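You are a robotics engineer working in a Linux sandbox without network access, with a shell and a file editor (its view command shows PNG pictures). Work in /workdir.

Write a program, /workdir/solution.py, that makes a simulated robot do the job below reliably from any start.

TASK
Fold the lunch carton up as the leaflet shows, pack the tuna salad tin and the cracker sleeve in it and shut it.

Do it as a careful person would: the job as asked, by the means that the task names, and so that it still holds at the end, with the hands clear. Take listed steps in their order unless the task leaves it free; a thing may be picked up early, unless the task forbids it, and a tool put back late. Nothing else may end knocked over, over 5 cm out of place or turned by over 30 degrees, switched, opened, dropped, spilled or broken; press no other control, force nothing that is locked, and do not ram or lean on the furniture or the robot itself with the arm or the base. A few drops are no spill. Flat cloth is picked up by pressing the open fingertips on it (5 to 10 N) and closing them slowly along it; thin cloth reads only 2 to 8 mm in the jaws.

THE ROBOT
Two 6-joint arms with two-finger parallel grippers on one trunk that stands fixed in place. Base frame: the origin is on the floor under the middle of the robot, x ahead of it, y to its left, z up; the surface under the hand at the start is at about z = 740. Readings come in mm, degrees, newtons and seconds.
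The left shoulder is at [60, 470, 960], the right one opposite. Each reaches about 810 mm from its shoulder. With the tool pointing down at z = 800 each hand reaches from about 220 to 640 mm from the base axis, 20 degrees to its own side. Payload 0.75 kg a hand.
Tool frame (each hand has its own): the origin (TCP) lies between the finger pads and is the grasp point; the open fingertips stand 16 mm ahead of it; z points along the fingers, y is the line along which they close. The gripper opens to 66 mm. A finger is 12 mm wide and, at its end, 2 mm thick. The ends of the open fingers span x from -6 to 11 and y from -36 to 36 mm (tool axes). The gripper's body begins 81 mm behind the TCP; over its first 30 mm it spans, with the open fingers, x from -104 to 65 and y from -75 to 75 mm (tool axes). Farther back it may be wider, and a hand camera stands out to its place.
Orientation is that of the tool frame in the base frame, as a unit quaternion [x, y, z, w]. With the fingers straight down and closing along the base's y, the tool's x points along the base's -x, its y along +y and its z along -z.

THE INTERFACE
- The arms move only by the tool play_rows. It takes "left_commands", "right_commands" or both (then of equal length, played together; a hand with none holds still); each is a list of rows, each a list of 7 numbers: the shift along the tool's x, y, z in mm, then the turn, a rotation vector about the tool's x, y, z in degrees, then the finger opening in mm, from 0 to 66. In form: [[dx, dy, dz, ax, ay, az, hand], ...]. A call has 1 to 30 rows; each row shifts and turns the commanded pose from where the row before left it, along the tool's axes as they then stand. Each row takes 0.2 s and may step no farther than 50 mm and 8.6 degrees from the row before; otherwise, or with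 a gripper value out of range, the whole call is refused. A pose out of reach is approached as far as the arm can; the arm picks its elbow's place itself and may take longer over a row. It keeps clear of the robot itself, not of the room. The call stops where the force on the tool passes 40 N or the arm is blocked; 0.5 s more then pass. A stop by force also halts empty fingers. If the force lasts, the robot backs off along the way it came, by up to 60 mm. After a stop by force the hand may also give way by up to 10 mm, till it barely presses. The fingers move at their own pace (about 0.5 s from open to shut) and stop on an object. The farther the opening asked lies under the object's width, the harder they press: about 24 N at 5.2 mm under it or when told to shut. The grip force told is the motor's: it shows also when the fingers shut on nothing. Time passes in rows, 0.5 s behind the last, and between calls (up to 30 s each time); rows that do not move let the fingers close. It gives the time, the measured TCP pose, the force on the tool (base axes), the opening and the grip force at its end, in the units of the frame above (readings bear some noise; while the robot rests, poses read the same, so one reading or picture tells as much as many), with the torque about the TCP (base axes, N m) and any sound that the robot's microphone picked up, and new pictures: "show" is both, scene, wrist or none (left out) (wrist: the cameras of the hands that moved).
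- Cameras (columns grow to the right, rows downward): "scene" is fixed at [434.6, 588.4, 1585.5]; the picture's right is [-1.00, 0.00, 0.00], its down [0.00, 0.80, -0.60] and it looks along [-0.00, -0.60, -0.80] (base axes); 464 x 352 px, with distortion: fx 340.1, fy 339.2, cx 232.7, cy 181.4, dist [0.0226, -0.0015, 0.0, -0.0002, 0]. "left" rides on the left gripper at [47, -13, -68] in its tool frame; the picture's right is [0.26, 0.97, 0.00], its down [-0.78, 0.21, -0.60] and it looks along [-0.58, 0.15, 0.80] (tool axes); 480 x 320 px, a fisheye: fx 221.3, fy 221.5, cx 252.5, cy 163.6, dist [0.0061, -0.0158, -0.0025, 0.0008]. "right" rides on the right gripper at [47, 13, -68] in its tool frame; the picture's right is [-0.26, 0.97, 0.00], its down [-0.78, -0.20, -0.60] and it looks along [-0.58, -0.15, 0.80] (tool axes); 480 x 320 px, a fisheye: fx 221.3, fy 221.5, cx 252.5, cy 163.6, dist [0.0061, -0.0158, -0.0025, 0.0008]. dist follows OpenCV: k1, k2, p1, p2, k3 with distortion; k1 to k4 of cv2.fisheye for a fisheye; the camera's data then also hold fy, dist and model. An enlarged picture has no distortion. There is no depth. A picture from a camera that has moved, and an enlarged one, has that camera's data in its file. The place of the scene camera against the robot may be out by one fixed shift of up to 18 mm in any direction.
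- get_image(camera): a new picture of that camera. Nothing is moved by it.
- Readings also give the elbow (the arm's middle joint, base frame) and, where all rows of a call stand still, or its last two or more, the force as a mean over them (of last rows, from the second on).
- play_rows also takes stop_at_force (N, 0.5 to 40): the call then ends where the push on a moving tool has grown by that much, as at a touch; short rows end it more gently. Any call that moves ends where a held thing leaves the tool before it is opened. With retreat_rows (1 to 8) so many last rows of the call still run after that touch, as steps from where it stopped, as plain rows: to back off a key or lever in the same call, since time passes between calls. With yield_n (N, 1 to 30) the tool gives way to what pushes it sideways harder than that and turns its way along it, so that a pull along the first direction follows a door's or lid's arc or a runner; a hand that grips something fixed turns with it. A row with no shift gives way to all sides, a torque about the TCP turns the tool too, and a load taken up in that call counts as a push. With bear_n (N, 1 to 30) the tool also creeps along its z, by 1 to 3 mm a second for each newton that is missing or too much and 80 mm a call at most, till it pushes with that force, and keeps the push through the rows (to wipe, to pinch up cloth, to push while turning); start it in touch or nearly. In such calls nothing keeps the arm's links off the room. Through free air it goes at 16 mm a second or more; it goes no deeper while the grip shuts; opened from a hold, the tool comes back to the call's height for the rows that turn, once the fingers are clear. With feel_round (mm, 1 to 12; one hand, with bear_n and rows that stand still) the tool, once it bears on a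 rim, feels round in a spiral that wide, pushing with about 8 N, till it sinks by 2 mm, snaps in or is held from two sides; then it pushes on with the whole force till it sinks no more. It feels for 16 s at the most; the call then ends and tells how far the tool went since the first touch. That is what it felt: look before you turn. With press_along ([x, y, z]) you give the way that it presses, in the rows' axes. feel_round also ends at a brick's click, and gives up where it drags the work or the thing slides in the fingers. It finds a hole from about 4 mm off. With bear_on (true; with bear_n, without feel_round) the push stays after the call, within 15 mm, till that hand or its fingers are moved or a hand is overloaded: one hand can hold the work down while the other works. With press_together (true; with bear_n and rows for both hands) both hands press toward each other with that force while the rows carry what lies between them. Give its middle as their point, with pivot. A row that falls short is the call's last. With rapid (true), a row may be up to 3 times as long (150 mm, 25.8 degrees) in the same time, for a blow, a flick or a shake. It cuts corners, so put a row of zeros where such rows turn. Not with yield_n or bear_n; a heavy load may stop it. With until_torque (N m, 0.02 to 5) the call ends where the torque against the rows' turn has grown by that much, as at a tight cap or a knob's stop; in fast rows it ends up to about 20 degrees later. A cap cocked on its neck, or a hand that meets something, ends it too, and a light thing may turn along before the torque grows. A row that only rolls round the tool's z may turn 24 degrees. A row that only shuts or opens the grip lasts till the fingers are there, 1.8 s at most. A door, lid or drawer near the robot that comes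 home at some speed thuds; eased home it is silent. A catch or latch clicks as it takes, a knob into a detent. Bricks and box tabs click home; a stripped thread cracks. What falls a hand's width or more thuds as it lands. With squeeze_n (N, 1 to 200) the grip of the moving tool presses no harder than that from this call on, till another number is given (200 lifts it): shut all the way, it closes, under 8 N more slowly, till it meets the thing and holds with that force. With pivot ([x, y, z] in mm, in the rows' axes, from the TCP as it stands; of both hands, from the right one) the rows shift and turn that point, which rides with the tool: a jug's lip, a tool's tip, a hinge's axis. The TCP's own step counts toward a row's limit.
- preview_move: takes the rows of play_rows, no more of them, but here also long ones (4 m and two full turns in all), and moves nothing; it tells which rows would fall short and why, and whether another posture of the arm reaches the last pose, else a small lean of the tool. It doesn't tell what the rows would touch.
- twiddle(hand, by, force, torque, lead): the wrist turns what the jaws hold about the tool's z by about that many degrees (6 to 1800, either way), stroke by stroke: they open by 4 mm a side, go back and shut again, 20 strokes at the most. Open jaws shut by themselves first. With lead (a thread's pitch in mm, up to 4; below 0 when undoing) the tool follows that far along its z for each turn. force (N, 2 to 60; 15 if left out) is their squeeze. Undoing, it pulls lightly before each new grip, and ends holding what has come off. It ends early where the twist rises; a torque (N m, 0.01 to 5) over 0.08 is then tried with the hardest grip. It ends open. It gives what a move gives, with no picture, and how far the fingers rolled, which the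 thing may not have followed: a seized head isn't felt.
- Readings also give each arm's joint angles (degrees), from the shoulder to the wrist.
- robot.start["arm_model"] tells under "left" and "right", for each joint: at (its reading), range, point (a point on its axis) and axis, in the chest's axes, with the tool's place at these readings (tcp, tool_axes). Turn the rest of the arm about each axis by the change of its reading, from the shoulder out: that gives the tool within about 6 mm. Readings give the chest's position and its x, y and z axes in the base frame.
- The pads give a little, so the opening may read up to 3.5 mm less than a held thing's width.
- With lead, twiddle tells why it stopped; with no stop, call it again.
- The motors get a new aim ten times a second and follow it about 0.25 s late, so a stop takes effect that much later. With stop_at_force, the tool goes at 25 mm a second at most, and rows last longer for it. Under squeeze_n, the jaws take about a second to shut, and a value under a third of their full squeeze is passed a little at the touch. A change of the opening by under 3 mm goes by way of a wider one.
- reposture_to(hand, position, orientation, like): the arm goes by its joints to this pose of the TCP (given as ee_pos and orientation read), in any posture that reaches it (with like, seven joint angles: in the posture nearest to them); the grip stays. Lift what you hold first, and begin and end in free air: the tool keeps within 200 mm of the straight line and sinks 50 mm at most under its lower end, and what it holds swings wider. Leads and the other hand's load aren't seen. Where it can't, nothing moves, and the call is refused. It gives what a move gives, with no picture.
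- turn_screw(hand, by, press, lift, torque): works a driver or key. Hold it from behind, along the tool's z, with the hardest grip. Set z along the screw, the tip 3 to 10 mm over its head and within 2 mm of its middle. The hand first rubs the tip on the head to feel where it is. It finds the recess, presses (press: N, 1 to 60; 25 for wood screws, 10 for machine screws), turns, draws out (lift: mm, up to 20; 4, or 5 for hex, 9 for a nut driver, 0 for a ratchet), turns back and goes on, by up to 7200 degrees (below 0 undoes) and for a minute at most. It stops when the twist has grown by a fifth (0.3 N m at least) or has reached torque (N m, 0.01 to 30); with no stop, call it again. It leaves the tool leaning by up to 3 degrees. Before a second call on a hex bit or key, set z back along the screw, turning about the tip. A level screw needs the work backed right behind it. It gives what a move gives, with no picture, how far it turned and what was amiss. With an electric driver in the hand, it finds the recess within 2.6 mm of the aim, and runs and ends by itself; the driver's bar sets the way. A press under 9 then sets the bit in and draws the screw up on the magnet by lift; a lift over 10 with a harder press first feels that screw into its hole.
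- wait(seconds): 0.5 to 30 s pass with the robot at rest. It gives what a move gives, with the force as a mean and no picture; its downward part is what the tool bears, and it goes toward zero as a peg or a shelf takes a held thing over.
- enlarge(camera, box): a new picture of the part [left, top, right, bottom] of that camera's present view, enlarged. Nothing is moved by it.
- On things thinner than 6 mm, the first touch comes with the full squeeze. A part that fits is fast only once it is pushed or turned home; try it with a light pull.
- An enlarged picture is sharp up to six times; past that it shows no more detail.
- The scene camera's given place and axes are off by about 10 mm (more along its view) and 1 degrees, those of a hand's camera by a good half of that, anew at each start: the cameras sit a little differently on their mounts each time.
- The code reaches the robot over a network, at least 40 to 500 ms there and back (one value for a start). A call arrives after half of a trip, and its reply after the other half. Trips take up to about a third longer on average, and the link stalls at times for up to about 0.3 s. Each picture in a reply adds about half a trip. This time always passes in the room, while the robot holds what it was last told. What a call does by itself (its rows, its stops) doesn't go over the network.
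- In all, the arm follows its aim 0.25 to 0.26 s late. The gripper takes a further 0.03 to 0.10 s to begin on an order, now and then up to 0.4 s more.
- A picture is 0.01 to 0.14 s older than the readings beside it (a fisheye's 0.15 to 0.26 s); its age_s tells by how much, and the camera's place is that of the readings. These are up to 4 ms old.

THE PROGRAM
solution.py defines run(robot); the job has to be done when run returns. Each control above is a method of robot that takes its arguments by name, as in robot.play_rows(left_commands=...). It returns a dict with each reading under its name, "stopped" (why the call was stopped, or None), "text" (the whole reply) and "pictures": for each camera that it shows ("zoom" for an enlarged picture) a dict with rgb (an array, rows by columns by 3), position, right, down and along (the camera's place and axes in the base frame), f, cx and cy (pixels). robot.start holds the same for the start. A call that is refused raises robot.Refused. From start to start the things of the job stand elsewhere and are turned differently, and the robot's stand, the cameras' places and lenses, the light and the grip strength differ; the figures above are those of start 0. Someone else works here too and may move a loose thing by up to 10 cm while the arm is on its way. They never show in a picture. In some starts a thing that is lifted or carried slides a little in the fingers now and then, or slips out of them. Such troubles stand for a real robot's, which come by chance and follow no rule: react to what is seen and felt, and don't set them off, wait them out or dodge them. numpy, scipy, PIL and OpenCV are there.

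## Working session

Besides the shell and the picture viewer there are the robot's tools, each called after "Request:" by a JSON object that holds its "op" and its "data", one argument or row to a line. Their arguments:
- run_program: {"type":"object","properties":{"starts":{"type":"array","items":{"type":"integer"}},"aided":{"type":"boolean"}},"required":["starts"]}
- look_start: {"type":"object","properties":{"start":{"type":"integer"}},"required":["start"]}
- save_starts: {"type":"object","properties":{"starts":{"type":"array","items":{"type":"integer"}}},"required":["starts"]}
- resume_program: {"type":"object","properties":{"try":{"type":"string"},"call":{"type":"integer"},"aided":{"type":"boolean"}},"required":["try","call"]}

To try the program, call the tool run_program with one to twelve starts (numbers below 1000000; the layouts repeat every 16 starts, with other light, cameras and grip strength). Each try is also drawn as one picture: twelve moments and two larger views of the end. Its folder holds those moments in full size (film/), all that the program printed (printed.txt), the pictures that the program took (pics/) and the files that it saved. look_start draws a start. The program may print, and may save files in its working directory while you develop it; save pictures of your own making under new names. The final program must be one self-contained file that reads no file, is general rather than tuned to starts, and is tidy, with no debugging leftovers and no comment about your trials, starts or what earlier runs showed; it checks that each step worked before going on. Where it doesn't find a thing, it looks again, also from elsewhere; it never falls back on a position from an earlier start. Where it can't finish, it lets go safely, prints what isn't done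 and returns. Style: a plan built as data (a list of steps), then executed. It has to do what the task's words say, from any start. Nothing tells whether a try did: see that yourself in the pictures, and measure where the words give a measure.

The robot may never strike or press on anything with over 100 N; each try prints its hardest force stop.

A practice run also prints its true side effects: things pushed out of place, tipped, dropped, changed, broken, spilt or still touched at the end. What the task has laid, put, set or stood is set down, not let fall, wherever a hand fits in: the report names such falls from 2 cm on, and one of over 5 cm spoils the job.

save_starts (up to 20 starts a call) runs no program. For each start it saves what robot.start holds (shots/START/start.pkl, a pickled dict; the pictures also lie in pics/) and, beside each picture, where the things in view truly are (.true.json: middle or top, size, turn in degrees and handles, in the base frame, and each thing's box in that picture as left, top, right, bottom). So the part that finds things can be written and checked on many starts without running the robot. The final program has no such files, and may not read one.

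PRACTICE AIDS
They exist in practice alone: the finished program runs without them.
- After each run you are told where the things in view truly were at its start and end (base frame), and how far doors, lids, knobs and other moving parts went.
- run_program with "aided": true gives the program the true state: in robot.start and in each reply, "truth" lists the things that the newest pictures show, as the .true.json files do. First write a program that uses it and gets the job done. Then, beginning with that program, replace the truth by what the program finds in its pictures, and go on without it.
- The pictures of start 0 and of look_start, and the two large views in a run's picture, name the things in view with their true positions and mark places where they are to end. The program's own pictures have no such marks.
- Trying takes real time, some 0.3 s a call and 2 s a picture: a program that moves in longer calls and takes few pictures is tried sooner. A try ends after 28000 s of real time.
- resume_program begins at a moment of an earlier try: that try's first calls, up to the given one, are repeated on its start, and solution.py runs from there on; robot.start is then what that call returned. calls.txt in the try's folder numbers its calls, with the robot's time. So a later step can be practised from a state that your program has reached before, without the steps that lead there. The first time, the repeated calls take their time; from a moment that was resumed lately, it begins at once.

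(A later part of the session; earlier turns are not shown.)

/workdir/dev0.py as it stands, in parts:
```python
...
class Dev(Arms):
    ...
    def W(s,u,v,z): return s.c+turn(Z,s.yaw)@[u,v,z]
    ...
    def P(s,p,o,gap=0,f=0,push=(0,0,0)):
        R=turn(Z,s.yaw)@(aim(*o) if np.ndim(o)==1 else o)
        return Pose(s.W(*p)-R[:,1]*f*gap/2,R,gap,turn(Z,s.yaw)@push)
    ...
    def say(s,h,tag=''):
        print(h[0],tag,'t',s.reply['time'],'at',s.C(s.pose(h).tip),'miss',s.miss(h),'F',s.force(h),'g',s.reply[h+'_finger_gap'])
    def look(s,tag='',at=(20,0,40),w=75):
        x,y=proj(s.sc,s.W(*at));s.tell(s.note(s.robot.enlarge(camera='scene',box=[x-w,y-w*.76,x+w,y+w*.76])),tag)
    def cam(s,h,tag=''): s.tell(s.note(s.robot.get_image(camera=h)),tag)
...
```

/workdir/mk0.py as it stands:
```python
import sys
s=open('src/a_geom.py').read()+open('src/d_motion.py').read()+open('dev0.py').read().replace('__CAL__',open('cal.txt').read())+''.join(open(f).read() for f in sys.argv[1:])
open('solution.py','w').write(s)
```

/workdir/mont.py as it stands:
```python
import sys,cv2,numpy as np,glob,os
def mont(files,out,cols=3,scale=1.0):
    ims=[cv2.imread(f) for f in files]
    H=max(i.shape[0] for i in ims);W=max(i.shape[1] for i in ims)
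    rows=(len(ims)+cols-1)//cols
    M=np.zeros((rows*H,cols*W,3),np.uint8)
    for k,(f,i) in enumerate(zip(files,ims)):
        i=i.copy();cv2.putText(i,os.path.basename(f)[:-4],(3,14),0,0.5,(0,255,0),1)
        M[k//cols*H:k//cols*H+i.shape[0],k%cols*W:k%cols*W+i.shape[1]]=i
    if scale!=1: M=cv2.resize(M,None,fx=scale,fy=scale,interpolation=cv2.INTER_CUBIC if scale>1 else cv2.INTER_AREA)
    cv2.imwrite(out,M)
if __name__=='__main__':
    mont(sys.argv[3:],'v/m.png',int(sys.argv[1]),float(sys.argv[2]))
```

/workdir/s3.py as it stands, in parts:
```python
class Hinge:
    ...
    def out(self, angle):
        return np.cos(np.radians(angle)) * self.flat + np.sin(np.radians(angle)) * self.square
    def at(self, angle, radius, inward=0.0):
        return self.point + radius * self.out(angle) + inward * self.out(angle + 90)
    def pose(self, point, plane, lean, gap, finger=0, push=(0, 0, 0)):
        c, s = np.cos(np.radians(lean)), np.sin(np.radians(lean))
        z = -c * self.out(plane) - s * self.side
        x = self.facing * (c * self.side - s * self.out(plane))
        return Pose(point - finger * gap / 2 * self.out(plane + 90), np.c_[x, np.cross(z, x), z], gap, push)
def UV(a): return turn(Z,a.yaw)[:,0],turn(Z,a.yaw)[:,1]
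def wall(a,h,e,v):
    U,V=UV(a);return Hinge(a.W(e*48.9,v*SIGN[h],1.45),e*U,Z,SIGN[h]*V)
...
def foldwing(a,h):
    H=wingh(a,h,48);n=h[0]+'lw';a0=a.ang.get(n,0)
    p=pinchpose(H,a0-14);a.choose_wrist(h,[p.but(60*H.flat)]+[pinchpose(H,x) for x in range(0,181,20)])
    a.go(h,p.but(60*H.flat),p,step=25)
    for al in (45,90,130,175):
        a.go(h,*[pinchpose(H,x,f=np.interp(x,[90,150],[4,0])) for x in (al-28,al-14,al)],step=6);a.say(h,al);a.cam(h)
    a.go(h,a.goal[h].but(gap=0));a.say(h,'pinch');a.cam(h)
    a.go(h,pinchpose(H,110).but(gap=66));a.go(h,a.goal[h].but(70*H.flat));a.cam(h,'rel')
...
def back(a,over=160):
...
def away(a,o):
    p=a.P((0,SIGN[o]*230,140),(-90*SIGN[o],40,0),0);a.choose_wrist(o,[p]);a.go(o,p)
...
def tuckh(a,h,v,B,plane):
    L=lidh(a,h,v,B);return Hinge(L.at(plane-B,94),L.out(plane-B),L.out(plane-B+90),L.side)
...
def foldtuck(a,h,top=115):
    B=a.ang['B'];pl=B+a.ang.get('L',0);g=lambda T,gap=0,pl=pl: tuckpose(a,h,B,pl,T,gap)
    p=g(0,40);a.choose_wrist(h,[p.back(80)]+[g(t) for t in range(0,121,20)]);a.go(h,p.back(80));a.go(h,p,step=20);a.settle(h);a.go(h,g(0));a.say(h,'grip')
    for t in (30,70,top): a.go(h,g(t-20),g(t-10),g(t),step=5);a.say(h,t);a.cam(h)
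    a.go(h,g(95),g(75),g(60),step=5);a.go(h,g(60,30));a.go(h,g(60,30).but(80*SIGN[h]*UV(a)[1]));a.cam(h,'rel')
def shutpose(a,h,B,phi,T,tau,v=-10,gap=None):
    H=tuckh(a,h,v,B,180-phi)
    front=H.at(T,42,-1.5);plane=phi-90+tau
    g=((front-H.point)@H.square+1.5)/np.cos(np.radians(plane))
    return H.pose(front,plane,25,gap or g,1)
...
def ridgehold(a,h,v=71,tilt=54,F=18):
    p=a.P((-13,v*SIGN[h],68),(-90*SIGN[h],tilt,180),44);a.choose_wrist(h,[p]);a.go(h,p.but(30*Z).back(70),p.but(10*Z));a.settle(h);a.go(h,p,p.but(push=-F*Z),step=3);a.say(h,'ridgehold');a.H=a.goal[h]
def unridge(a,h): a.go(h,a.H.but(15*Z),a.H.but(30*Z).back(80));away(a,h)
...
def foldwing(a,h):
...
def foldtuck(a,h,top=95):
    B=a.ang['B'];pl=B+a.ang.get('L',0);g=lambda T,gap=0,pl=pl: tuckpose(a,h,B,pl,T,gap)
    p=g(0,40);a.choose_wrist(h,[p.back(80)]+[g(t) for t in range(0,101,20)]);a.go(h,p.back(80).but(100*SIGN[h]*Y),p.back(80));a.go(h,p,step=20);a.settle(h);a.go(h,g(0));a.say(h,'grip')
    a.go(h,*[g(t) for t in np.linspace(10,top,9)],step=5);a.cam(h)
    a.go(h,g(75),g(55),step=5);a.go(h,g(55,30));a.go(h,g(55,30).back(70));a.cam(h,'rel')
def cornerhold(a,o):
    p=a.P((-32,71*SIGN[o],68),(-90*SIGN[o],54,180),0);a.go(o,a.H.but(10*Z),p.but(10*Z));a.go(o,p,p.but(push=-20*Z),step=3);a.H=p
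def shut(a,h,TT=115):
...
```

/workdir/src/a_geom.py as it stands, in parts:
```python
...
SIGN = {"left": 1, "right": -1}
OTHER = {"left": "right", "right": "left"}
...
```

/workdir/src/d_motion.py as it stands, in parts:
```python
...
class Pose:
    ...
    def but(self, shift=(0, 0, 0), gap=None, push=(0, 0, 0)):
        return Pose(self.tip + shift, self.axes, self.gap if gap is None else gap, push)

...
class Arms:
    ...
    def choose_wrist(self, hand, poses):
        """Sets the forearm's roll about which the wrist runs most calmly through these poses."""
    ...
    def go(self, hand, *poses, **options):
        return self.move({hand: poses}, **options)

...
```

Request:
{"op": "resume_program", "data": {
  "try": "067_start0",
  "call": 361,
  "aided": true
}}

```text
start 0: the program ran to its end; ended at 677 s after 32 calls; force stops 0; side effects: none; picture: runs/069_start0/film.png
truly, at the start (base frame, mm): lunch carton middle [382.0, -1.0, 741.0], turned -92.0 degrees; tuna salad tin middle [433.0, 342.0, 749.0], turned -69.0 degrees; lunch carton inside top [386.0, -1.0, 743.0], turned -92.0 degrees; cracker sleeve middle [360.0, -313.0, 749.0], turned -81.0 degrees; lunch carton left front ear middle [306.0, 102.0, 741.0], turned to -0.0 degrees (shut 90.0, open 0.0); lunch carton left outer wall middle [386.0, 114.0, 741.0], turned to -0.0 degrees (shut 90.0, open 0.0); lunch carton left wall top middle [387.0, 148.0, 741.0], turned to -0.0 degrees (shut 90.0, open 0.0); lunch carton left inner wall middle [388.0, 182.0, 741.0], turned to -0.0 degrees (shut 90.0, open 0.0); lunch carton right wall top middle [377.0, -151.0, 741.0], turned to -0.0 degrees (shut 90.0, open 0.0); lunch carton right front ear middle [300.0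, -100.0, 741.0], turned to -0.0 degrees (shut 90.0, open 0.0); lunch carton right inner wall middle [376.0, -185.0, 741.0], turned to -0.0 degrees (shut 90.0, open 0.0); lunch carton right outer wall middle [378.0, -116.0, 741.0], turned to -0.0 degrees (shut 90.0, open 0.0); lunch carton front wall middle [302.0, 1.0, 741.0], turned to 0.0 degrees (shut 90.0, open 0.0); lunch carton left back ear middle [464.0, 97.0, 741.0], turned to 0.0 degrees (shut 90.0, open 0.0); lunch carton right back ear middle [458.0, -105.0, 741.0], turned to 0.0 degrees (shut 90.0, open 0.0); lunch carton back wall middle [463.0, -4.0, 741.0], turned to -0.0 degrees (shut 90.0, open 0.0)
truly, at the end (base frame, mm): lunch carton middle [356.0, 30.0, 741.0], turned -89.0 degrees; tuna salad tin middle [360.0, 0.0, 752.0], turned 2.0 degrees; lunch carton inside top [360.0, 30.0, 743.0], turned -89.0 degrees; cracker sleeve middle [361.0, 55.0, 752.0], turned -179.0 degrees; lunch carton left lid wing middle [417.0, 126.0, 851.0], turned to 0.1 degrees (shut 90.0, open 0.0); lunch carton right lid wing middle [419.0, -64.0, 851.0], turned to 0.6 degrees (shut 90.0, open 0.0); lunch carton left wall top middle [355.0, 110.0, 805.0], turned to 90.1 degrees (shut 90.0, open 0.0); lunch carton right wall top middle [358.0, -50.0, 805.0], turned to 88.6 degrees (shut 90.0, open 0.0); lunch carton left outer wall middle [355.0, 113.0, 773.0], turned to 89.5 degrees (shut 90.0, open 0.0); lunch carton left back ear middle [386.0, 111.0, 774.0], turned to 89.4 degrees (shut 90.0, open 0.0); lunch carton left inner wall middle [355.0, 106.0, 774.0], turned to 89.2 degrees (shut 90.0, open 0.0); lunch carton right outer wall middle [358.0, -54.0, 773.0], turned to 89.5 degrees (shut 90.0, open 0.0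); lunch carton right back ear middle [389.0, -50.0, 774.0], turned to 89.3 degrees (shut 90.0, open 0.0); lunch carton right inner wall middle [358.0, -47.0, 774.0], turned to 90.8 degrees (shut 90.0, open 0.0); lunch carton right front ear middle [329.0, -51.0, 772.0], turned to 89.4 degrees (shut 90.0, open 0.0); lunch carton lid middle [418.0, 31.0, 851.0], turned to -0.1 degrees (shut 90.0, open 0.0)
truly, parts that move: lunch carton left front ear turns from 90 (shut) to 0 (open) degrees: -0 at the start, -0 to 89.4 on the way, 89.4 at the end; lunch carton left outer wall turns from 90 (shut) to 0 (open) degrees: -0 at the start, -0 to 89.5 on the way, 89.5 at the end; lunch carton left wall top turns from 90 (shut) to 0 (open) degrees: -0 at the start, -0 to 90.1 on the way, 90.1 at the end; lunch carton left inner wall turns from 90 (shut) to 0 (open) degrees: -0 at the start, -0 to 89.2 on the way, 89.2 at the end; lunch carton right wall top turns from 90 (shut) to 0 (open) degrees: -0 at the start, -0 to 88.6 on the way, 88.6 at the end; lunch carton right front ear turns from 90 (shut) to 0 (open) degrees: -0 at the start, -0 to 89.4 on the way, 89.4 at the end; lunch carton right inner wall turns from 90 (shut) to 0 (open) degrees: -0 at the start, -0 to 90.8 on the way, 90.8 at the end; lunch carton right outer wall turns from 90 (shut) to 0 (open) degrees: -0 at the start, -0 to 89.5 on the way, 89.5 at the end
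  LOOK  [356.8  29. ] 1.0 0 
  LOOK  [356.8  29. ] 1.0 0 
[365.0, -236.0, 749.0] [ 365. -236.  740.]
r grip t 651.3 at [  -0.5 -252.1    8.4] miss [-2.  -0.9  0.4] F [1.6 0.9 0.2] g 47.0
  LOOK  [357.   28.9] 1.2 0 B=83 F=88
r down t 669.4 at [15.8 27.3 27.6] miss [-0.1  0.3  2.6] F [-0.7 -1.8  2.4] g 47.0
  LOOK  [356.8  29. ] 1.1 0 B=83 F=88
[  3.6 -30.1  12. ]
r open t 670.9 at [15.6 26.8 27.1] miss [-0.3 -0.2  2.1] F [0.5 0.6 0.6] g 52.0
  LOOK  [356.2  30. ] 1.1 0 B=83 F=88
[  3.3 -30.1  12. ]
  LOOK  [356.1  29.9] 0.9 0 B=83 F=88
[ 5.3 25.  12. ] -179.0 0
```

```bash
cd /workdir; tail -2 runs/069_start0/calls.txt
cat > e.py <<'E'
def run(robot):
    a=Dev(robot);a.ang.update(F=88,B=84);a.look()
    ridgehold(a,'left');foldwing(a,'right');away(a,'right');unridge(a,'left');a.look()
    ridgehold(a,'right');foldwing(a,'left');foldtuck(a,'left',100);cornerhold(a,'right');a.cam('right');shut(a,'left');a.go('left',a.goal['left'].but(60*Z));away(a,'left');away(a,'right');a.look()
E
python3 mk0.py s3.py e.py; python3 dry.py 357,29,1
```

```text
392 673.6 s get_image
393 677.4 s play_rows
ridgehold 503 left err 0.2 0/84/-52 -83/45/-51 -98/40/-40
foldwing 513 right err 0.4 0/84/52 55/54/90
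foldwing 514 right err 2.4 60/46/87 63/16/111 130/-21/73 133/-52/95
foldwing 517 right err 0.1 138/-27/66 94/61/45 97/58/47
foldwing 513 left err 0.4 -53/48/112 126/-58/98
foldwing 514 left err 1.9 119/-49/102 105/-19/88 68/14/92 55/45/78
foldwing 517 left err 0.1 52/20/107 -88/65/-40 -93/62/-42
foldtuck 522 left err 0.1 -90/64/-41 -44/63/82 -41/58/70
foldtuck 523 left err 2.7 -44/49/71 -44/12/90 -23/-32/85 -19/-73/100
away 477 left err 0.1 -8/46/36 -53/48/112
ok 115.2000000000011
CLOSE ridgehold 503 table left hous 23
CLOSE foldwing 513 table left hous 23
CLOSE foldwing 514 table left hous 23
CLOSE foldwing 517 table left hous 23
CLOSE foldwing 518 table left hous 23
CLOSE foldwing 519 table left hous 23
CLOSE away 477 table left hous 23
CLOSE ridgehold 503 table right hous 19
CLOSE foldwing 513 table right hous 19
CLOSE foldwing 514 table right hous 19
CLOSE foldwing 517 table right hous 19
CLOSE foldwing 518 table right hous 19
CLOSE foldwing 519 table right hous 19
CLOSE foldtuck 522 table right hous 19
CLOSE foldtuck 523 table right hous 19
CLOSE foldtuck 524 table right hous 19
CLOSE cornerhold 526 table right hous 18
CLOSE shut 531 table right hous 18
CLOSE shut 532 table right hous 18
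CLOSE shut 533 table right hous 18
CLOSE shut 535 table right hous 18
```

Request:
{"op": "resume_program", "data": {
  "try": "069_start0",
  "call": 393,
  "aided": true
}}

```text
start 0: the program ran to its end; ended at 904 s after 100 calls; force stops 0; side effects: none; picture: runs/070_start0/film.png
truly, at the start (base frame, mm): lunch carton middle [382.0, -1.0, 741.0], turned -92.0 degrees; tuna salad tin middle [433.0, 342.0, 749.0], turned -69.0 degrees; lunch carton inside top [386.0, -1.0, 743.0], turned -92.0 degrees; cracker sleeve middle [360.0, -313.0, 749.0], turned -81.0 degrees; lunch carton left front ear middle [306.0, 102.0, 741.0], turned to -0.0 degrees (shut 90.0, open 0.0); lunch carton left outer wall middle [386.0, 114.0, 741.0], turned to -0.0 degrees (shut 90.0, open 0.0); lunch carton left wall top middle [387.0, 148.0, 741.0], turned to -0.0 degrees (shut 90.0, open 0.0); lunch carton left inner wall middle [388.0, 182.0, 741.0], turned to -0.0 degrees (shut 90.0, open 0.0); lunch carton right wall top middle [377.0, -151.0, 741.0], turned to -0.0 degrees (shut 90.0, open 0.0); lunch carton right front ear middle [300.0, -100.0, 741.0], turned to -0.0 degrees (shut 90.0, open 0.0); lunch carton right inner wall middle [376.0, -185.0, 741.0], turned to -0.0 degrees (shut 90.0, open 0.0); lunch carton right outer wall middle [378.0, -116.0, 741.0], turned to -0.0 degrees (shut 90.0, open 0.0); lunch carton front wall middle [302.0, 1.0, 741.0], turned to 0.0 degrees (shut 90.0, open 0.0); lunch carton left back ear middle [464.0, 97.0, 741.0], turned to 0.0 degrees (shut 90.0, open 0.0); lunch carton right back ear middle [458.0, -105.0, 741.0], turned to 0.0 degrees (shut 90.0, open 0.0); lunch carton back wall middle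 [463.0, -4.0, 741.0], turned to -0.0 degrees (shut 90.0, open 0.0)
truly, at the end (base frame, mm): lunch carton middle [365.0, 32.0, 741.0], turned -87.0 degrees; tuna salad tin middle [368.0, 2.0, 752.0], turned 4.0 degrees; cracker sleeve middle [366.0, 59.0, 752.0], turned -177.0 degrees; lunch carton left lid wing middle [365.0, 101.0, 832.0], turned to 99.2 degrees (shut 90.0, open 0.0); lunch carton right lid wing middle [372.0, -36.0, 832.0], turned to 98.5 degrees (shut 90.0, open 0.0); lunch carton left wall top middle [361.0, 112.0, 804.0], turned to 93.1 degrees (shut 90.0, open 0.0); lunch carton right wall top middle [369.0, -48.0, 804.0], turned to 94.4 degrees (shut 90.0, open 0.0); lunch carton left outer wall middle [361.0, 116.0, 773.0], turned to 89.6 degrees (shut 90.0, open 0.0); lunch carton right outer wall middle [369.0, -51.0, 773.0], turned to 89.6 degrees (shut 90.0, open 0.0); lunch carton left front ear middle [331.0, 111.0, 773.0], turned to 89.4 degrees (shut 90.0, open 0.0); lunch carton left inner wall middle [361.0, 109.0, 773.0], turned to 86.2 degrees (shut 90.0, open 0.0); lunch carton tuck flap middle [335.0, 31.0, 880.0], turned to 67.9 degrees (shut 90.0, open 0.0); lunch carton lid middle [387.0, 33.0, 845.0], turned to 30.8 degrees (shut 90.0, open 0.0); lunch carton back wall middle [413.0, 35.0, 773.0], turned to 91.2 degrees (shut 90.0, open 0.0); lunch carton front wall middle [313.0, 30.0, 773.0], turned to 84.5 degrees (shut 90.0, open 0.0)
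truly, parts that move: lunch carton left front ear turns from 90 (shut) to 0 (open) degrees: -0 at the start, -0 to 90.8 on the way, 89.4 at the end; lunch carton left outer wall turns from 90 (shut) to 0 (open) degrees: -0 at the start, -0 to 90.3 on the way, 89.6 at the end; lunch carton left wall top turns from 90 (shut) to 0 (open) degrees: -0 at the start, -0 to 94.3 on the way, 93.1 at the end; lunch carton left inner wall turns from 90 (shut) to 0 (open) degrees: -0 at the start, -0 to 89.2 on the way, 86.2 at the end; lunch carton right wall top turns from 90 (shut) to 0 (open) degrees: -0 at the start, -0 to 95.2 on the way, 94.4 at the end; lunch carton right front ear turns from 90 (shut) to 0 (open) degrees: -0 at the start, -0 to 90.2 on the way, 89.4 at the end; lunch carton right inner wall turns from 90 (shut) to 0 (open) degrees: -0 at the start, -0 to 90.8 on the way, 84.9 at the end; lunch carton right outer wall turns from 90 (shut) to 0 (open) degrees: -0 at the start, -0 to 90.3 on the way, 89.6 at the end
356.   31.2] 1.3 0 liw=85 lwt=94 rlw=99
r ridgehold t 753.1 at [-15.8 -70.1  65.3] miss [-2.8  0.9 -2.7] F [-3.6 -2.3 20.1] g 43.6
l grip t 764.1 at [ 60.2  93.1 116.9] miss [-0.8 -0.9  0.6] F [ 4.3 -1.5  0.6] g 2.0
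  LOOK  [356.   31.1] 1.3 0 F=88 L=-3 llw=109 lwt=94 riw=85 rlw=99 rwt=94
  LOOK rel [355.9  31.3] 1.6 0 B=85 F=88 llw=55 lwt=94 riw=85 rlw=99 rwt=94
  LOOK  [355.9  31.1] 1.5 0 F=88 llw=135 lwt=94 riw=85 rlw=99 rwt=94
  LOOK rel [356.   31.1] 1.2 0 B=85 F=88 llw=100 lwt=94 riw=85 rlw=99 rwt=94
l grip t 805.5 at [ 65.9  -5.  177. ] miss [-2.1 -0.1 -0.9] F [-0.5  0.1 -0.3] g 2.0
  LOOK  [357.9  31.1] 0.9 0 B=85 F=88 T=97 llw=100 lwt=94 riw=85 rlw=99 rwt=94
  LOOK rel [357.   31.1] 1.2 0 B=85 F=88 T=49 llw=100 lwt=94 riw=85 rlw=99 rwt=95
  LOOK  [359.   30.3] 1.5 0 B=85 F=88 T=49 llw=100 lwt=94 riw=84 rlw=99 rwt=95
  LOOK  [359.   30.3] 1.5 0 B=85 F=88 T=49 llw=100 lwt=94 riw=84 rlw=99 rwt=95
l tuck t 827.2 at [ 48.2 -17.7 153.2] miss [2.3 2.3 3. ] F [0.4 1.2 6.6] g 48.2
l 65 t 830.9 at [  2.1 -19.7 126.3] miss [1.9 0.3 4.8] F [ 4.5 -6.1  2.7] g 46.0
  LOOK  [359.   30.3] 1.5 0 B=91 F=88 L=21 T=109 llw=100 lwt=93 riw=84 rlw=99 rwt=95
l 55 t 833.5 at [ -4.7 -20.1 113.6] miss [ 1.3 -0.1  4.3] F [ 3.5 -4.6  1.2] g 44.5
  LOOK  [359.   30.3] 1.5 0 B=91 F=88 L=31 T=115 llw=100 lwt=93 riw=84 rlw=99 rwt=95
l 46 t 836.0 at [-12.6 -20.9 103.7] miss [-1.  -0.9  4.1] F [ 0.6 -3.1  1.3] g 46.7
  LOOK  [360.   30.3] 1.9 0 B=91 F=88 L=40 T=115 llw=99 lwt=93 riw=84 rlw=99 rwt=95
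l 36 t 842.0 at [-13.9 -20.6  92.8] miss [ 1.8 -0.6  4.8] F [-0.9 -1.3  5.5] g 47.8
  LOOK  [365.1  30. ] 2.5 0 B=91 F=88 L=51 T=111 llw=99 lwt=93 riw=84 rlw=99 rwt=95
l 28 t 844.4 at [-14.8 -19.6  81.5] miss [2.6 0.5 3. ] F [-0.6  0.2  3.3] g 52.0
  LOOK  [372.   30.2] 2.9 0 B=91 F=88 L=61 T=109 llw=99 lwt=93 riw=84 rlw=99 rwt=95
  LOOK  [372.   28.2] 2.9 0 B=91 F=84 L=55 T=99 llw=99 lwt=93 riw=85 rlw=99 rwt=95
l press t 848.6 at [-19.2 -25.3  85.1] miss [18.8 -4.4 24.1] F [-1.5  8.  17.4] g 66.0
  LOOK  [372.  28.] 2.6 0 B=91 F=84 L=56 T=97 llw=99 lwt=93 riw=85 rlw=99 rwt=95
  LOOK  [372.   27.2] 2.9 0 B=91 F=84 L=56 T=96 llw=99 lwt=93 riw=85 rlw=98 rwt=94
  LOOK  [365.   32.2] 2.9 0 B=91 F=84 L=35 T=72 llw=99 lwt=93 riw=85 rlw=98 rwt=94
  LOOK  [365.   32.2] 2.9 0 B=91 F=84 L=34 T=70 llw=99 lwt=93 riw=85 rlw=98 rwt=94
  LOOK  [365.   32.2] 2.9 0 B=91 F=84 L=34 T=70 llw=99 lwt=93 riw=85 rlw=98 rwt=94
  LOOK  [365.   32.1] 2.9 0 B=91 L=31 T=68 liw=86 llw=99 lwt=93 riw=85 rlw=98 rwt=94
```

```bash
cd /workdir; sed -n 455,475p runs/070_start0/calls.txt; cat >> s3.py <<'E'
def cornerhold(a,o):
    p=a.P((-25,73*SIGN[o],68),(-90*SIGN[o],52,180),0);a.choose_wrist(o,[p]);a.go(o,a.goal[o].but(10*Z),p.but(10*Z));a.go(o,p,p.but(push=-20*Z),step=3);a.H=p;a.say(o,'corner')
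def presspose(a,h,B,phi,tau,l,gap,f=0):
    H=tuckh(a,h,-20,B,180-phi)
    return H.pose(H.at(0,l-94,-1.5),phi-90+tau,25,gap,-1,f*H.square)
def shut(a,h,TT=115,G=46):
    o=OTHER[h];a.cam(o);B=a.ang['B'];f0=180-B-a.ang.get('L',0);T=a.ang.get('T',58);U,V=UV(a);V=V*SIGN[h];W=wall(a,h,1,0)
    def g(B,f,*k,F=0,N=2): return shutpose(a,h,B,f,*k,v=-20,gap=G).but(push=F*W.out(270-f)-N*W.out(180-f))
    p=g(B,f0,T-10,80-f0,N=0);a.choose_wrist(h,[p.but(25*Z),g(90,60,116,0),g(90,28,116,28)])
    a.go(h,p.but(25*Z+60*V),p.but(20*Z),p)
    a.go(h,*[g(B,f0,t,80-f0) for t in (70,85,100)],step=4);a.say(h,'tuck')
    a.go(h,g(88,85,104,-10,F=1),g(91,75,108,-5,F=2),g(91,65,110,0,F=1),step=4);a.say(h,65);a.cam(o)
    for f in (55,46,36,28):
        a.go(h,g(91,f+5,TT,(60-f)*.75,F=.5),g(91,f,TT,(65-f)*.75,F=.5),step=3)
        if f<50: a.say(h,f);a.cam(o)
    a.go(h,*[presspose(a,h,91,f,f,51,G,1) for f in (24,18,12)],step=3);a.cam(o)
    a.go(o,a.H.but(10*Z),step=3);a.go(o,a.H.but(10*Z).back(50));a.cam(o)
    a.go(h,*[presspose(a,h,90,f,f,54,G,2) for f in (6,0)],step=2);a.say(h,'press');a.cam(o);a.robot.wait(seconds=25);a.cam(o)
    a.go(h,a.goal[h].but(gap=60));a.go(h,a.goal[h].but(70*Z),step=8);a.cam(o);a.robot.wait(seconds=15);a.cam(o);a.cam(h)
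E
cat > e.py <<'E'
def run(robot):
    a=Dev(robot);a.ang.update(F=88,B=84);a.cam('right')
    cornerhold(a,'right');shut(a,'left');away(a,'left');away(a,'right');a.look()
E
python3 mk0.py s3.py e.py; python3 dry.py 357,29,1
```

```text
455 810.8 s play_rows
456 810.9 s get_image
457 813.5 s play_rows
458 814.8 s play_rows
459 816.0 s play_rows
460 816.2 s get_image
461 817.3 s play_rows
462 819.0 s play_rows
463 819.1 s get_image
464 819.3 s get_image
465 823.9 s play_rows
466 827.2 s play_rows
467 830.9 s play_rows
468 831.1 s get_image
469 833.5 s play_rows
470 833.7 s get_image
471 836.0 s play_rows
472 837.9 s play_rows
473 839.6 s play_rows
474 839.8 s get_image
475 842.0 s play_rowsTraceback (most recent call last):
  File "/workdir/dry.py", line 53, in <module>
    f=Fake();run(f);print('ok',f.t)
             ~~~^^^
  File "<string>", line 562, in run
  File "<string>", line 542, in cornerhold
  File "<string>", line 249, in go
  File "/workdir/dry.py", line 48, in mv
    Q=np.array([s.aimed[h]]+[s.solve(h,p) for p in ps]);e=max(np.linalg.norm(rotvec(s.model.tool(h,q)[1].T@p.axes)) for q,p in zip(Q[1:],ps))
                             ~~~~~~~^^^^^
  File "<string>", line 169, in solve
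Trouble: the right hand can't reach [ 334. -115.  975.]
```

Request:
{"op": "resume_program", "data": {
  "try": "070_start0",
  "call": 460,
  "aided": true
}}

```text
start 0: the program ran to its end; ended at 905 s after 36 calls; force stops 0; side effects: none; picture: runs/071_start0/film.png
truly, at the start (base frame, mm): lunch carton middle [382.0, -1.0, 741.0], turned -92.0 degrees; tuna salad tin middle [433.0, 342.0, 749.0], turned -69.0 degrees; lunch carton inside top [386.0, -1.0, 743.0], turned -92.0 degrees; cracker sleeve middle [360.0, -313.0, 749.0], turned -81.0 degrees; lunch carton left front ear middle [306.0, 102.0, 741.0], turned to -0.0 degrees (shut 90.0, open 0.0); lunch carton left outer wall middle [386.0, 114.0, 741.0], turned to -0.0 degrees (shut 90.0, open 0.0); lunch carton left wall top middle [387.0, 148.0, 741.0], turned to -0.0 degrees (shut 90.0, open 0.0); lunch carton left inner wall middle [388.0, 182.0, 741.0], turned to -0.0 degrees (shut 90.0, open 0.0); lunch carton right wall top middle [377.0, -151.0, 741.0], turned to -0.0 degrees (shut 90.0, open 0.0); lunch carton right front ear middle [300.0, -100.0, 741.0], turned to -0.0 degrees (shut 90.0, open 0.0); lunch carton right inner wall middle [376.0, -185.0, 741.0], turned to -0.0 degrees (shut 90.0, open 0.0); lunch carton right outer wall middle [378.0, -116.0, 741.0], turned to -0.0 degrees (shut 90.0, open 0.0); lunch carton front wall middle [302.0, 1.0, 741.0], turned to 0.0 degrees (shut 90.0, open 0.0); lunch carton left back ear middle [464.0, 97.0, 741.0], turned to 0.0 degrees (shut 90.0, open 0.0); lunch carton right back ear middle [458.0, -105.0, 741.0], turned to 0.0 degrees (shut 90.0, open 0.0); lunch carton back wall middle [463.0, -4.0,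 741.0], turned to -0.0 degrees (shut 90.0, open 0.0)
truly, at the end (base frame, mm): lunch carton inside top [366.0, 26.0, 743.0], turned -88.0 degrees; lunch carton right wall top middle [365.0, -54.0, 804.0], turned to 94.7 degrees (shut 90.0, open 0.0); lunch carton left wall top middle [360.0, 106.0, 804.0], turned to 93.2 degrees (shut 90.0, open 0.0); lunch carton right outer wall middle [365.0, -58.0, 773.0], turned to 89.6 degrees (shut 90.0, open 0.0); lunch carton left outer wall middle [360.0, 109.0, 773.0], turned to 89.6 degrees (shut 90.0, open 0.0); lunch carton right front ear middle [335.0, -55.0, 773.0], turned to 89.4 degrees (shut 90.0, open 0.0); lunch carton right inner wall middle [365.0, -51.0, 773.0], turned to 84.6 degrees (shut 90.0, open 0.0); lunch carton left inner wall middle [360.0, 102.0, 773.0], turned to 86.1 degrees (shut 90.0, open 0.0); lunch carton left lid wing middle [362.0, 94.0, 780.0], turned to 99.3 degrees (shut 90.0, open 0.0); lunch carton lid middle [363.0, 26.0, 803.0], turned to 91.0 degrees (shut 90.0, open 0.0); lunch carton tuck flap middle [316.0, 24.0, 773.0], turned to 88.4 degrees (shut 90.0, open 0.0); lunch carton back wall middle [411.0, 27.0, 773.0], turned to 91.2 degrees (shut 90.0, open 0.0); lunch carton front wall middle [311.0, 24.0, 773.0], turned to 84.5 degrees (shut 90.0, open 0.0)
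truly, parts that move: lunch carton left front ear turns from 90 (shut) to 0 (open) degrees: -0 at the start, -0 to 89.5 on the way, 89.5 at the end; lunch carton left outer wall turns from 90 (shut) to 0 (open) degrees: -0 at the start, -0 to 90.3 on the way, 89.6 at the end; lunch carton left wall top turns from 90 (shut) to 0 (open) degrees: -0 at the start, -0 to 94.3 on the way, 93.2 at the end; lunch carton left inner wall turns from 90 (shut) to 0 (open) degrees: -0 at the start, -0 to 89.2 on the way, 86.1 at the end; lunch carton right wall top turns from 90 (shut) to 0 (open) degrees: -0 at the start, -0 to 95.2 on the way, 94.7 at the end; lunch carton right front ear turns from 90 (shut) to 0 (open) degrees: -0 at the start, -0 to 90.2 on the way, 89.4 at the end; lunch carton right inner wall turns from 90 (shut) to 0 (open) degrees: -0 at the start, -0 to 90.8 on the way, 84.6 at the end; lunch carton right outer wall turns from 90 (shut) to 0 (open) degrees: -0 at the start, -0 to 90.3 on the way, 89.6 at the end
  LOOK  [357.   31.1] 1.2 0 B=85 F=88 T=49 llw=100 lwt=94 riw=85 rlw=99 rwt=94
r corner t 821.7 at [-24.9 -72.7  66.8] miss [ 0.1  0.3 -1.2] F [-2.1  0.6 19.3] g 0.0
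  LOOK  [357.   30.9] 0.7 0 B=85 F=88 T=49 llw=100 lwt=94 riw=84 rlw=99 rwt=95
l tuck t 829.5 at [ 45.1 -19.3 151.4] miss [-0.1  0.7  0.9] F [1.1 0.4 5.1] g 46.3
l 65 t 833.7 at [  2.3 -19.6 123.1] miss [2.  0.4 1.6] F [ 5.7 -5.5  1.9] g 46.3
  LOOK  [357.   30.7] 0.7 0 B=91 F=88 L=21 T=112 llw=100 lwt=94 riw=84 rlw=99 rwt=95
l 46 t 837.5 at [-10.3 -19.7 104.5] miss [1.4 0.3 5. ] F [ 1.4 -3.5  3.2] g 47.0
  LOOK  [357.   30.7] 0.7 0 B=91 F=88 L=38 T=115 llw=100 lwt=94 riw=84 rlw=99 rwt=95
  TEXT ['stopped in row 6 (left hand): the held thing left the tool; the commanded pose is now the measured one']
l 36 t 839.5 at [-15.1 -19.9  95.5] miss [0. 0. 0.] F [-0.8  2.7  0.2] g 47.4
  LOOK  [356.   29.1] 1.2 0 B=91 F=88 L=46 T=115 llw=99 lwt=93 riw=84 rlw=99 rwt=95
  TEXT ['stopped in row 4 (left hand): the held thing left the tool; the commanded pose is now the measured one']
l 28 t 841.1 at [-17.5 -20.5  93. ] miss [0. 0. 0.] F [ 0.8 -2.6  0.3] g 46.7
  LOOK  [360.   28.1] 1.4 0 B=91 F=88 L=52 T=109 llw=99 lwt=93 riw=84 rlw=101 rwt=95
  TEXT ['stopped in row 11 (left hand): the held thing left the tool; the commanded pose is now the measured one']
  LOOK  [362.9  25.7] 1.6 0 B=91 F=88 L=70 T=103 llw=99 lwt=93 riw=84 rlw=119 rwt=95
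  LOOK  [363.   25.7] 1.9 0 B=91 F=88 L=70 T=103 llw=99 lwt=93 riw=84 rlw=99 rwt=95
l press t 849.8 at [-27.7 -20.8  67.4] miss [ 0.5 -0.8  1. ] F [-3.   4.1  4.2] g 45.7
  LOOK  [362.   26.3] 1.9 0 B=91 F=88 L=90 T=90 llw=99 lwt=93 riw=84 rlw=99 rwt=95
  LOOK  [362.   25.9] 1.9 0 B=91 F=88 L=91 T=89 llw=99 lwt=93 riw=85 rlw=99 rwt=95
  LOOK  [362.3  25.9] 1.9 0 B=91 F=84 L=91 T=88 llw=99 lwt=93 riw=85 rlw=99 rwt=95
  LOOK  [362.3  25.9] 1.9 0 B=91 F=84 L=91 T=88 llw=99 lwt=93 riw=85 rlw=99 rwt=95
  LOOK  [362.3  25.9] 1.9 0 B=91 F=84 L=91 T=88 llw=99 lwt=93 riw=85 rlw=99 rwt=95
  LOOK  [362.2  26. ] 1.8 0 L=91 T=88 liw=86 llw=99 lwt=93 riw=85 rlw=99 rwt=95
```

```bash
cd /workdir; cat t6.py; echo ------; cat t7.py | head -60; echo -----; cat tools.py ov.py; ls runs/011_start0/pics | wc -l; cat runs/011_start0/solution.py | tail -30
```

```text
exec(open('vis0.py').read())
import pickle,sys
np.set_printoptions(precision=2,suppress=True,linewidth=200)
OUT=pickle.load(open('cal_out.pkl','rb'))
def design(d,mode):
    tcp,tool,pts,ax=forward(d['h'],d['q']);k=np.pi/180
    J=np.r_[np.cross(ax,tcp-pts).T*k,ax.T]
    C=np.block([[tool,np.cross(tool.T,tcp-d['cam']['position']).T*k],[np.zeros((3,3)),tool]])
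    cols=[J,C];pr=[2]*6+[4]*3+[.5]*3
    if 't' in mode: cols.append(np.eye(6)[:,:3]);pr+=[4]*3
    if 'r' in mode: cols.append(np.r_[np.cross(np.eye(3)[:2],tcp-pts[0]).T*k,np.eye(3)[:,:2]]);pr+=[.5]*2
    if 'l' in mode: cols.append(np.r_[np.c_[unit(pts[2]-pts[1]),unit(pts[3]-pts[2])],np.zeros((3,2))]);pr+=[3]*2
    if 'g' in mode: cols.append(J*(d['q']-[-50*SIGN[d['h']],20,90,0,60,0])/100);pr+=[1]*6
    if 's' in mode:
        ms=[(0.8,(pts[1]*.3+pts[2]*.7),2),(0.7,(pts[2]+pts[3])/2,3),(0.6,pts[3]+tool[:,2]*75-tool[:,0]*12,6)]
        tq=np.array([sum(np.cross(p-pts[j],[0,0,-9.81*m])@ax[j]/1000 for m,p,k in ms if j<k) for j in range(6)])
        cols.append((J*tq)[:,1:5]);pr+=[.5,.5,2,2]
    return np.hstack(cols),np.array(pr,float)
CAL={}
for mode in ('','l','g','s','r','tr','trlgs','t'):
  print(mode);tot=[]
  for st in OUT:
    for h in HANDS:
        A=[d for d in OUT[st] if d['h']==h and d['sc']>.5*d['nv'] and d['sc']>100]
        M=np.array([design(d,mode)[0] for d in A]);pr=design(A[0],mode)[1];y=np.array([d['x'] for d in A])
        Wt=np.array([np.linalg.inv(np.linalg.inv(d['H'])*2+np.diag([.3,.3,.3,.1,.1,.1])**2) for d in A]);rw=np.ones(len(A))
        for it in range(4):
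            x=np.linalg.solve(np.einsum('n,nia,nij,njb->ab',rw,M,Wt,M)+np.diag(pr**-2),np.einsum('n,nia,nij,nj->a',rw,M,Wt,y));r=y-M@x
            chi=np.einsum('ni,nij,nj->n',r,Wt,r);rw=1/(1+chi/30)
        tot.append(np.median(chi))
        if mode in('t','s','trlgs'): print(st,h[0],len(A),np.median(abs(r),0)*1.48,x.round(1).tolist())
        CAL[st,h]=x.round(2).tolist()
  print(np.array(tot))
open('cal.txt','w').write(repr(CAL))
------
exec(open('src/a_geom.py').read())
import pickle
np.set_printoptions(precision=2,suppress=True,linewidth=200)
LAG=np.array([0.24, 0.5, 0.35, 0.15, 0.2, 0.3])
def torques(h,q):
    tcp,tool,pts,ax=forward(h,q)
    ms=[(0.8,(pts[1]*.3+pts[2]*.7),2),(0.7,(pts[2]+pts[3])/2,3),(0.6,pts[3]+tool[:,2]*75-tool[:,0]*12,6)]
    return np.array([sum(np.cross(p-pts[j],[0,0,-9.81*m])@ax[j]/1000 for m,p,k in ms if j<k) for j in range(6)])
AA=[];YY=[]
for st in (0,1):
  D=pickle.load(open(f'runs/016_start{st}/sag.pkl','rb'))
  for hh in HANDS:
    d=[x for x in D if x[0]==hh]
    E=np.array([x[3]-x[1]-x[2] for x in d]);S=np.array([x[2]/LAG for x in d]);T=np.array([torques(hh,x[3]) for x in d])
    print(st,hh,len(d))
    for j in range(6):
        M=np.c_[T[:,j],-S[:,j]];x=np.linalg.lstsq(M,E[:,j],rcond=None)[0];M2=np.c_[M,np.ones(len(M))];x2=np.linalg.lstsq(M2,E[:,j],rcond=None)[0]
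        print('  ',j,x,(E[:,j]-M@x).std().round(2),x2,(E[:,j]-M2@x2).std().round(2),T[:,j].mean().round(2),T[:,j].std().round(2))
    for x,e,s,t in zip(d,E,S,T):
        tcp,tool,pts,ax=forward(hh,x[3]);J=np.cross(ax,tcp-pts).T*np.pi/180
        AA.append(np.c_[(J*t)[:,1:5],-(J*s)[:,:5]]);YY.append(J@e)
AA=np.array(AA);YY=np.array(YY);w=np.ones(len(AA))
for i in range(5):
    x=np.linalg.lstsq((AA*w[:,None,None]).reshape(-1,9),(YY*w[:,None]).ravel(),rcond=None)[0];r=YY-AA@x;w=1/np.sqrt(1+(r**2).sum(1)/4)
print(x,np.median(abs(r),0)*1.48,r.std(0),r.mean(0))
-----
import numpy as np,cv2,json
from scipy.spatial.transform import Rotation as Rot
def loadpic(p):
    c={k:(np.array(v,float) if isinstance(v,list) else v) for k,v in json.load(open(p+'.json')).items()}
    c['rgb']=cv2.imread(p+'.png')[...,::-1].copy(); return c
def proj(c,P):
    d=np.asarray(P,float)-c['position']; x,y,z=d@c['right'],d@c['down'],d@c['along']
    fy=c.get('fy',c['f'])
    if c.get('model')=='fisheye':
        r=np.hypot(x,y)+1e-9;t=np.arctan2(r,z);k=c['dist'];t=t*(1+k[0]*t**2+k[1]*t**4+k[2]*t**6+k[3]*t**8); return np.stack([c['cx']+c['f']*t*x/r,c['cy']+fy*t*y/r],-1)
    x,y=x/z,y/z
    if 'dist' in c:
        k=c['dist'];r2=x*x+y*y;s=1+k[0]*r2+k[1]*r2*r2+k[4]*r2**3
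        x,y=x*s+2*k[2]*x*y+k[3]*(r2+2*x*x),y*s+k[2]*(r2+2*y*y)+2*k[3]*x*y
    return np.stack([c['cx']+c['f']*x,c['cy']+fy*y],-1)
def rect(c,O,A,B,ar,br,s,grid=10):
    a=np.arange(ar[0],ar[1],1/s);b=np.arange(br[0],br[1],1/s)
    P=np.array(O)+a[None,:,None]*np.array(A)+b[:,None,None]*np.array(B)
    m=proj(c,P).astype(np.float32)
    im=cv2.remap(c['rgb'][...,::-1].copy(),m[...,0],m[...,1],cv2.INTER_CUBIC)
    if grid:
        ov=im.copy()
        for x in range(-1000,1000,grid):
            if ar[0]<=x<ar[1]: cv2.line(ov,(int((x-ar[0])*s),0),(int((x-ar[0])*s),5000),(255,0,0) if x%50==0 else (0,200,0),1)
            if br[0]<=x<br[1]: cv2.line(ov,(0,int((x-br[0])*s)),(5000,int((x-br[0])*s)),(255,0,0) if x%50==0 else (0,200,0),1)
        im=cv2.addWeighted(im,.65,ov,.35,0)
        for x in range(-1000,1000,50):
            if ar[0]<=x<ar[1]: cv2.putText(im,str(x),(int((x-ar[0])*s),12),0,.45,(0,0,255),1)
            if br[0]<=x<br[1]: cv2.putText(im,str(x),(0,int((x-br[0])*s)),0,.45,(0,0,255),1)
    return im
exec(open('geo.py').read());from tools import *
def overlay(f,c,yaw,sets,s=2):
    p=loadpic(f);im=cv2.resize(p['rgb'][...,::-1],None,fx=s,fy=s,interpolation=cv2.INTER_CUBIC)
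    for k,col in zip(sets,((0,0,255),(0,255,0),(255,0,0))):
        R,S=panel_frames(angs(**k),turn(Z,yaw),np.array([*c,740.]))
        for j,pn in enumerate(PANELS.values()): cv2.polylines(im,[np.rint((proj(p,np.c_[np.array(pn[3]),np.full(len(pn[3]),1.45)]@R[j].T+S[j])+.5)*s).astype(np.int32)],True,col)
    return im
110
    def touch(s,h,u,v,R,pt=TIP,z=14,lim=4.0):
        s.go(**{h:[(s.W(u,v,z+12),R),(s.W(u,v,z),R)]},pt=pt,quiet=True)
        zs=[s.meas(h,pt)[2]]
        while z>-25:
            z-=2.5;s.go(**{h:[(s.W(u,v,z),R)]},pt=pt,quiet=True);zs.append(s.meas(h,pt)[2])
            if len(zs)>2 and zs[-3]-zs[-1]<2.2: break
        print('touch',np.array(zs)-740,z,s.last[h+'_contact_force'])
        return z+2.5
def run(robot):
    b=Bot(robot);W,O=b.W,b.O
    D=[]
    park={'left':np.array([330,480,900.]),'right':np.array([330,-480,900.])}
    b.go(left=[(park['left'],DOWN)],right=[(park['right'],DOWN)],step=45)
    b.look(W(60,0,0),90);b.look(W(0,0,0),55)
    rng=np.random.default_rng(1)
    for h,s in (('left',1),('right',-1)):
        P=[]
        for roll in (-90,-45,0,45,90):
            for k in range(5):
                az=-s*rng.uniform(35,115);tilt=rng.uniform(0,50)
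                P.append(([rng.uniform(330,440),s*rng.uniform(30,190),740+rng.uniform(70,170)],ori(az,tilt,roll)))
        for p,R in P:
            r=b.go(**{h:[(p,R)]},step=45,quiet=True)
            if r['stopped']: print(r['stopped'])
            r2=robot.wait(seconds=.5)
            r3=robot.get_image(camera=h)
            D.append((h,b.p[h],b.R[h].as_quat(),r,r2,r3))
        b.go(**{h:[(park[h],DOWN)]},step=45)
    print(r3['text'],r3.keys())
    pickle.dump((D,b.T,robot.start['arm_model']),open('calib.pkl','wb'))
```

```bash
cd /workdir; ls shots/3 shots/3/pics; python3 mont.py 4 0.8 $(for i in 0 1 2 3 4 5 6 7 8 9 10 11 12 13 14 15; do ls shots/$i/pics/*left.png; done)
```

```text
shots/3:
pics
start.pkl

shots/3/pics:
000_left.json
000_left.png
000_left.true.json
000_right.json
000_right.png
000_right.true.json
000_scene.json
000_scene.png
000_scene.true.json
```

View /workdir/v/m.png

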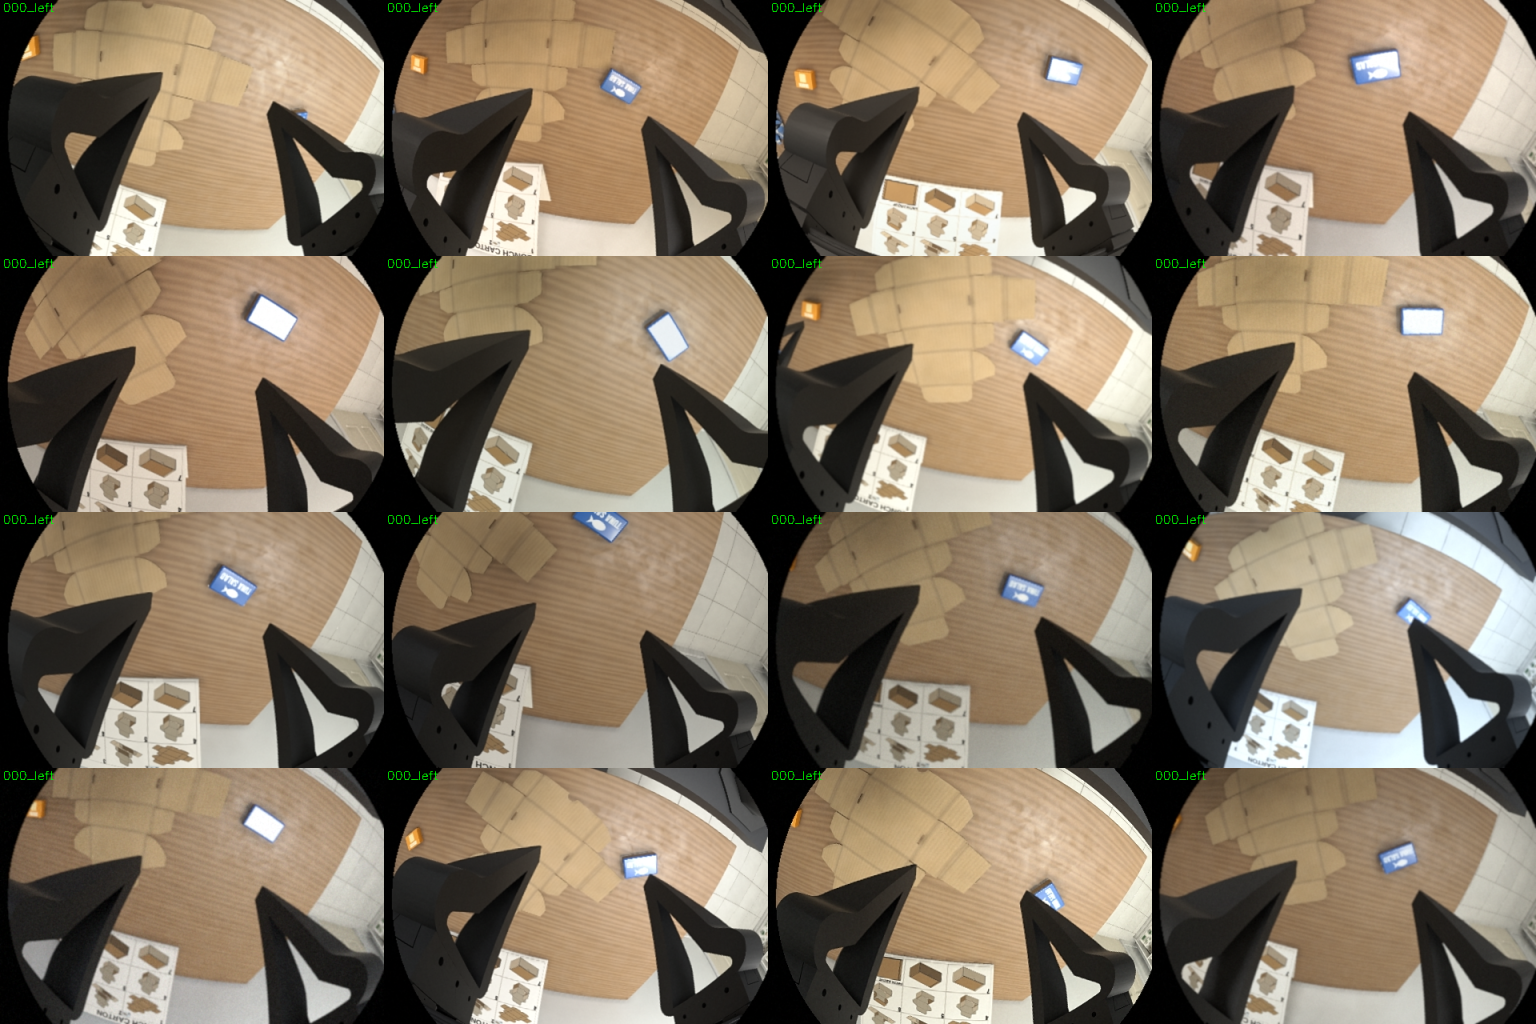

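```bash
cd /workdir; ls runs/048_start0/pics/*.png | wc -l; ls runs/054_start0/pics/*.png | xargs -n1 basename | tr '\n' ' '; ls runs/070_start0/pics/*.png | xargs -n1 basename | tr '\n' ' '; python3 mont.py 3 1 $(ls runs/054_start0/pics/*t.png | awk 'NR%7==3' | head -5) $(ls runs/070_start0/pics/*t.png | awk 'NR%5==2' | head -3) $(ls runs/071_start0/pics/*zoom.png | tail -1)
```

```text
12
094_scene.png 095_zoom.png 101_right.png 105_left.png 107_left.png 110_left.png 114_left.png 117_left.png 124_zoom.png 133_left.png 137_right.png 139_right.png 142_right.png 146_right.png 149_right.png 155_right.png 158_right.png 160_right.png 164_right.png 170_zoom.png 178_right.png 181_left.png 184_left.png 187_left.png 190_left.png 192_right.png 198_zoom.png 209_zoom.png 218_left.png 221_left.png 226_left.png 231_left.png 236_left.png 240_left.png 247_zoom.png 450_scene.png 451_zoom.png 461_right.png 465_right.png 469_right.png 474_right.png 478_zoom.png 492_left.png 496_left.png 499_left.png 504_left.png 513_left.png 517_left.png 520_right.png 521_right.png 525_right.png 527_right.png 531_right.png 533_right.png 536_right.png 538_right.png 540_right.png 542_right.png 544_right.png 547_right.png 548_left.png 552_zoom.png 
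```

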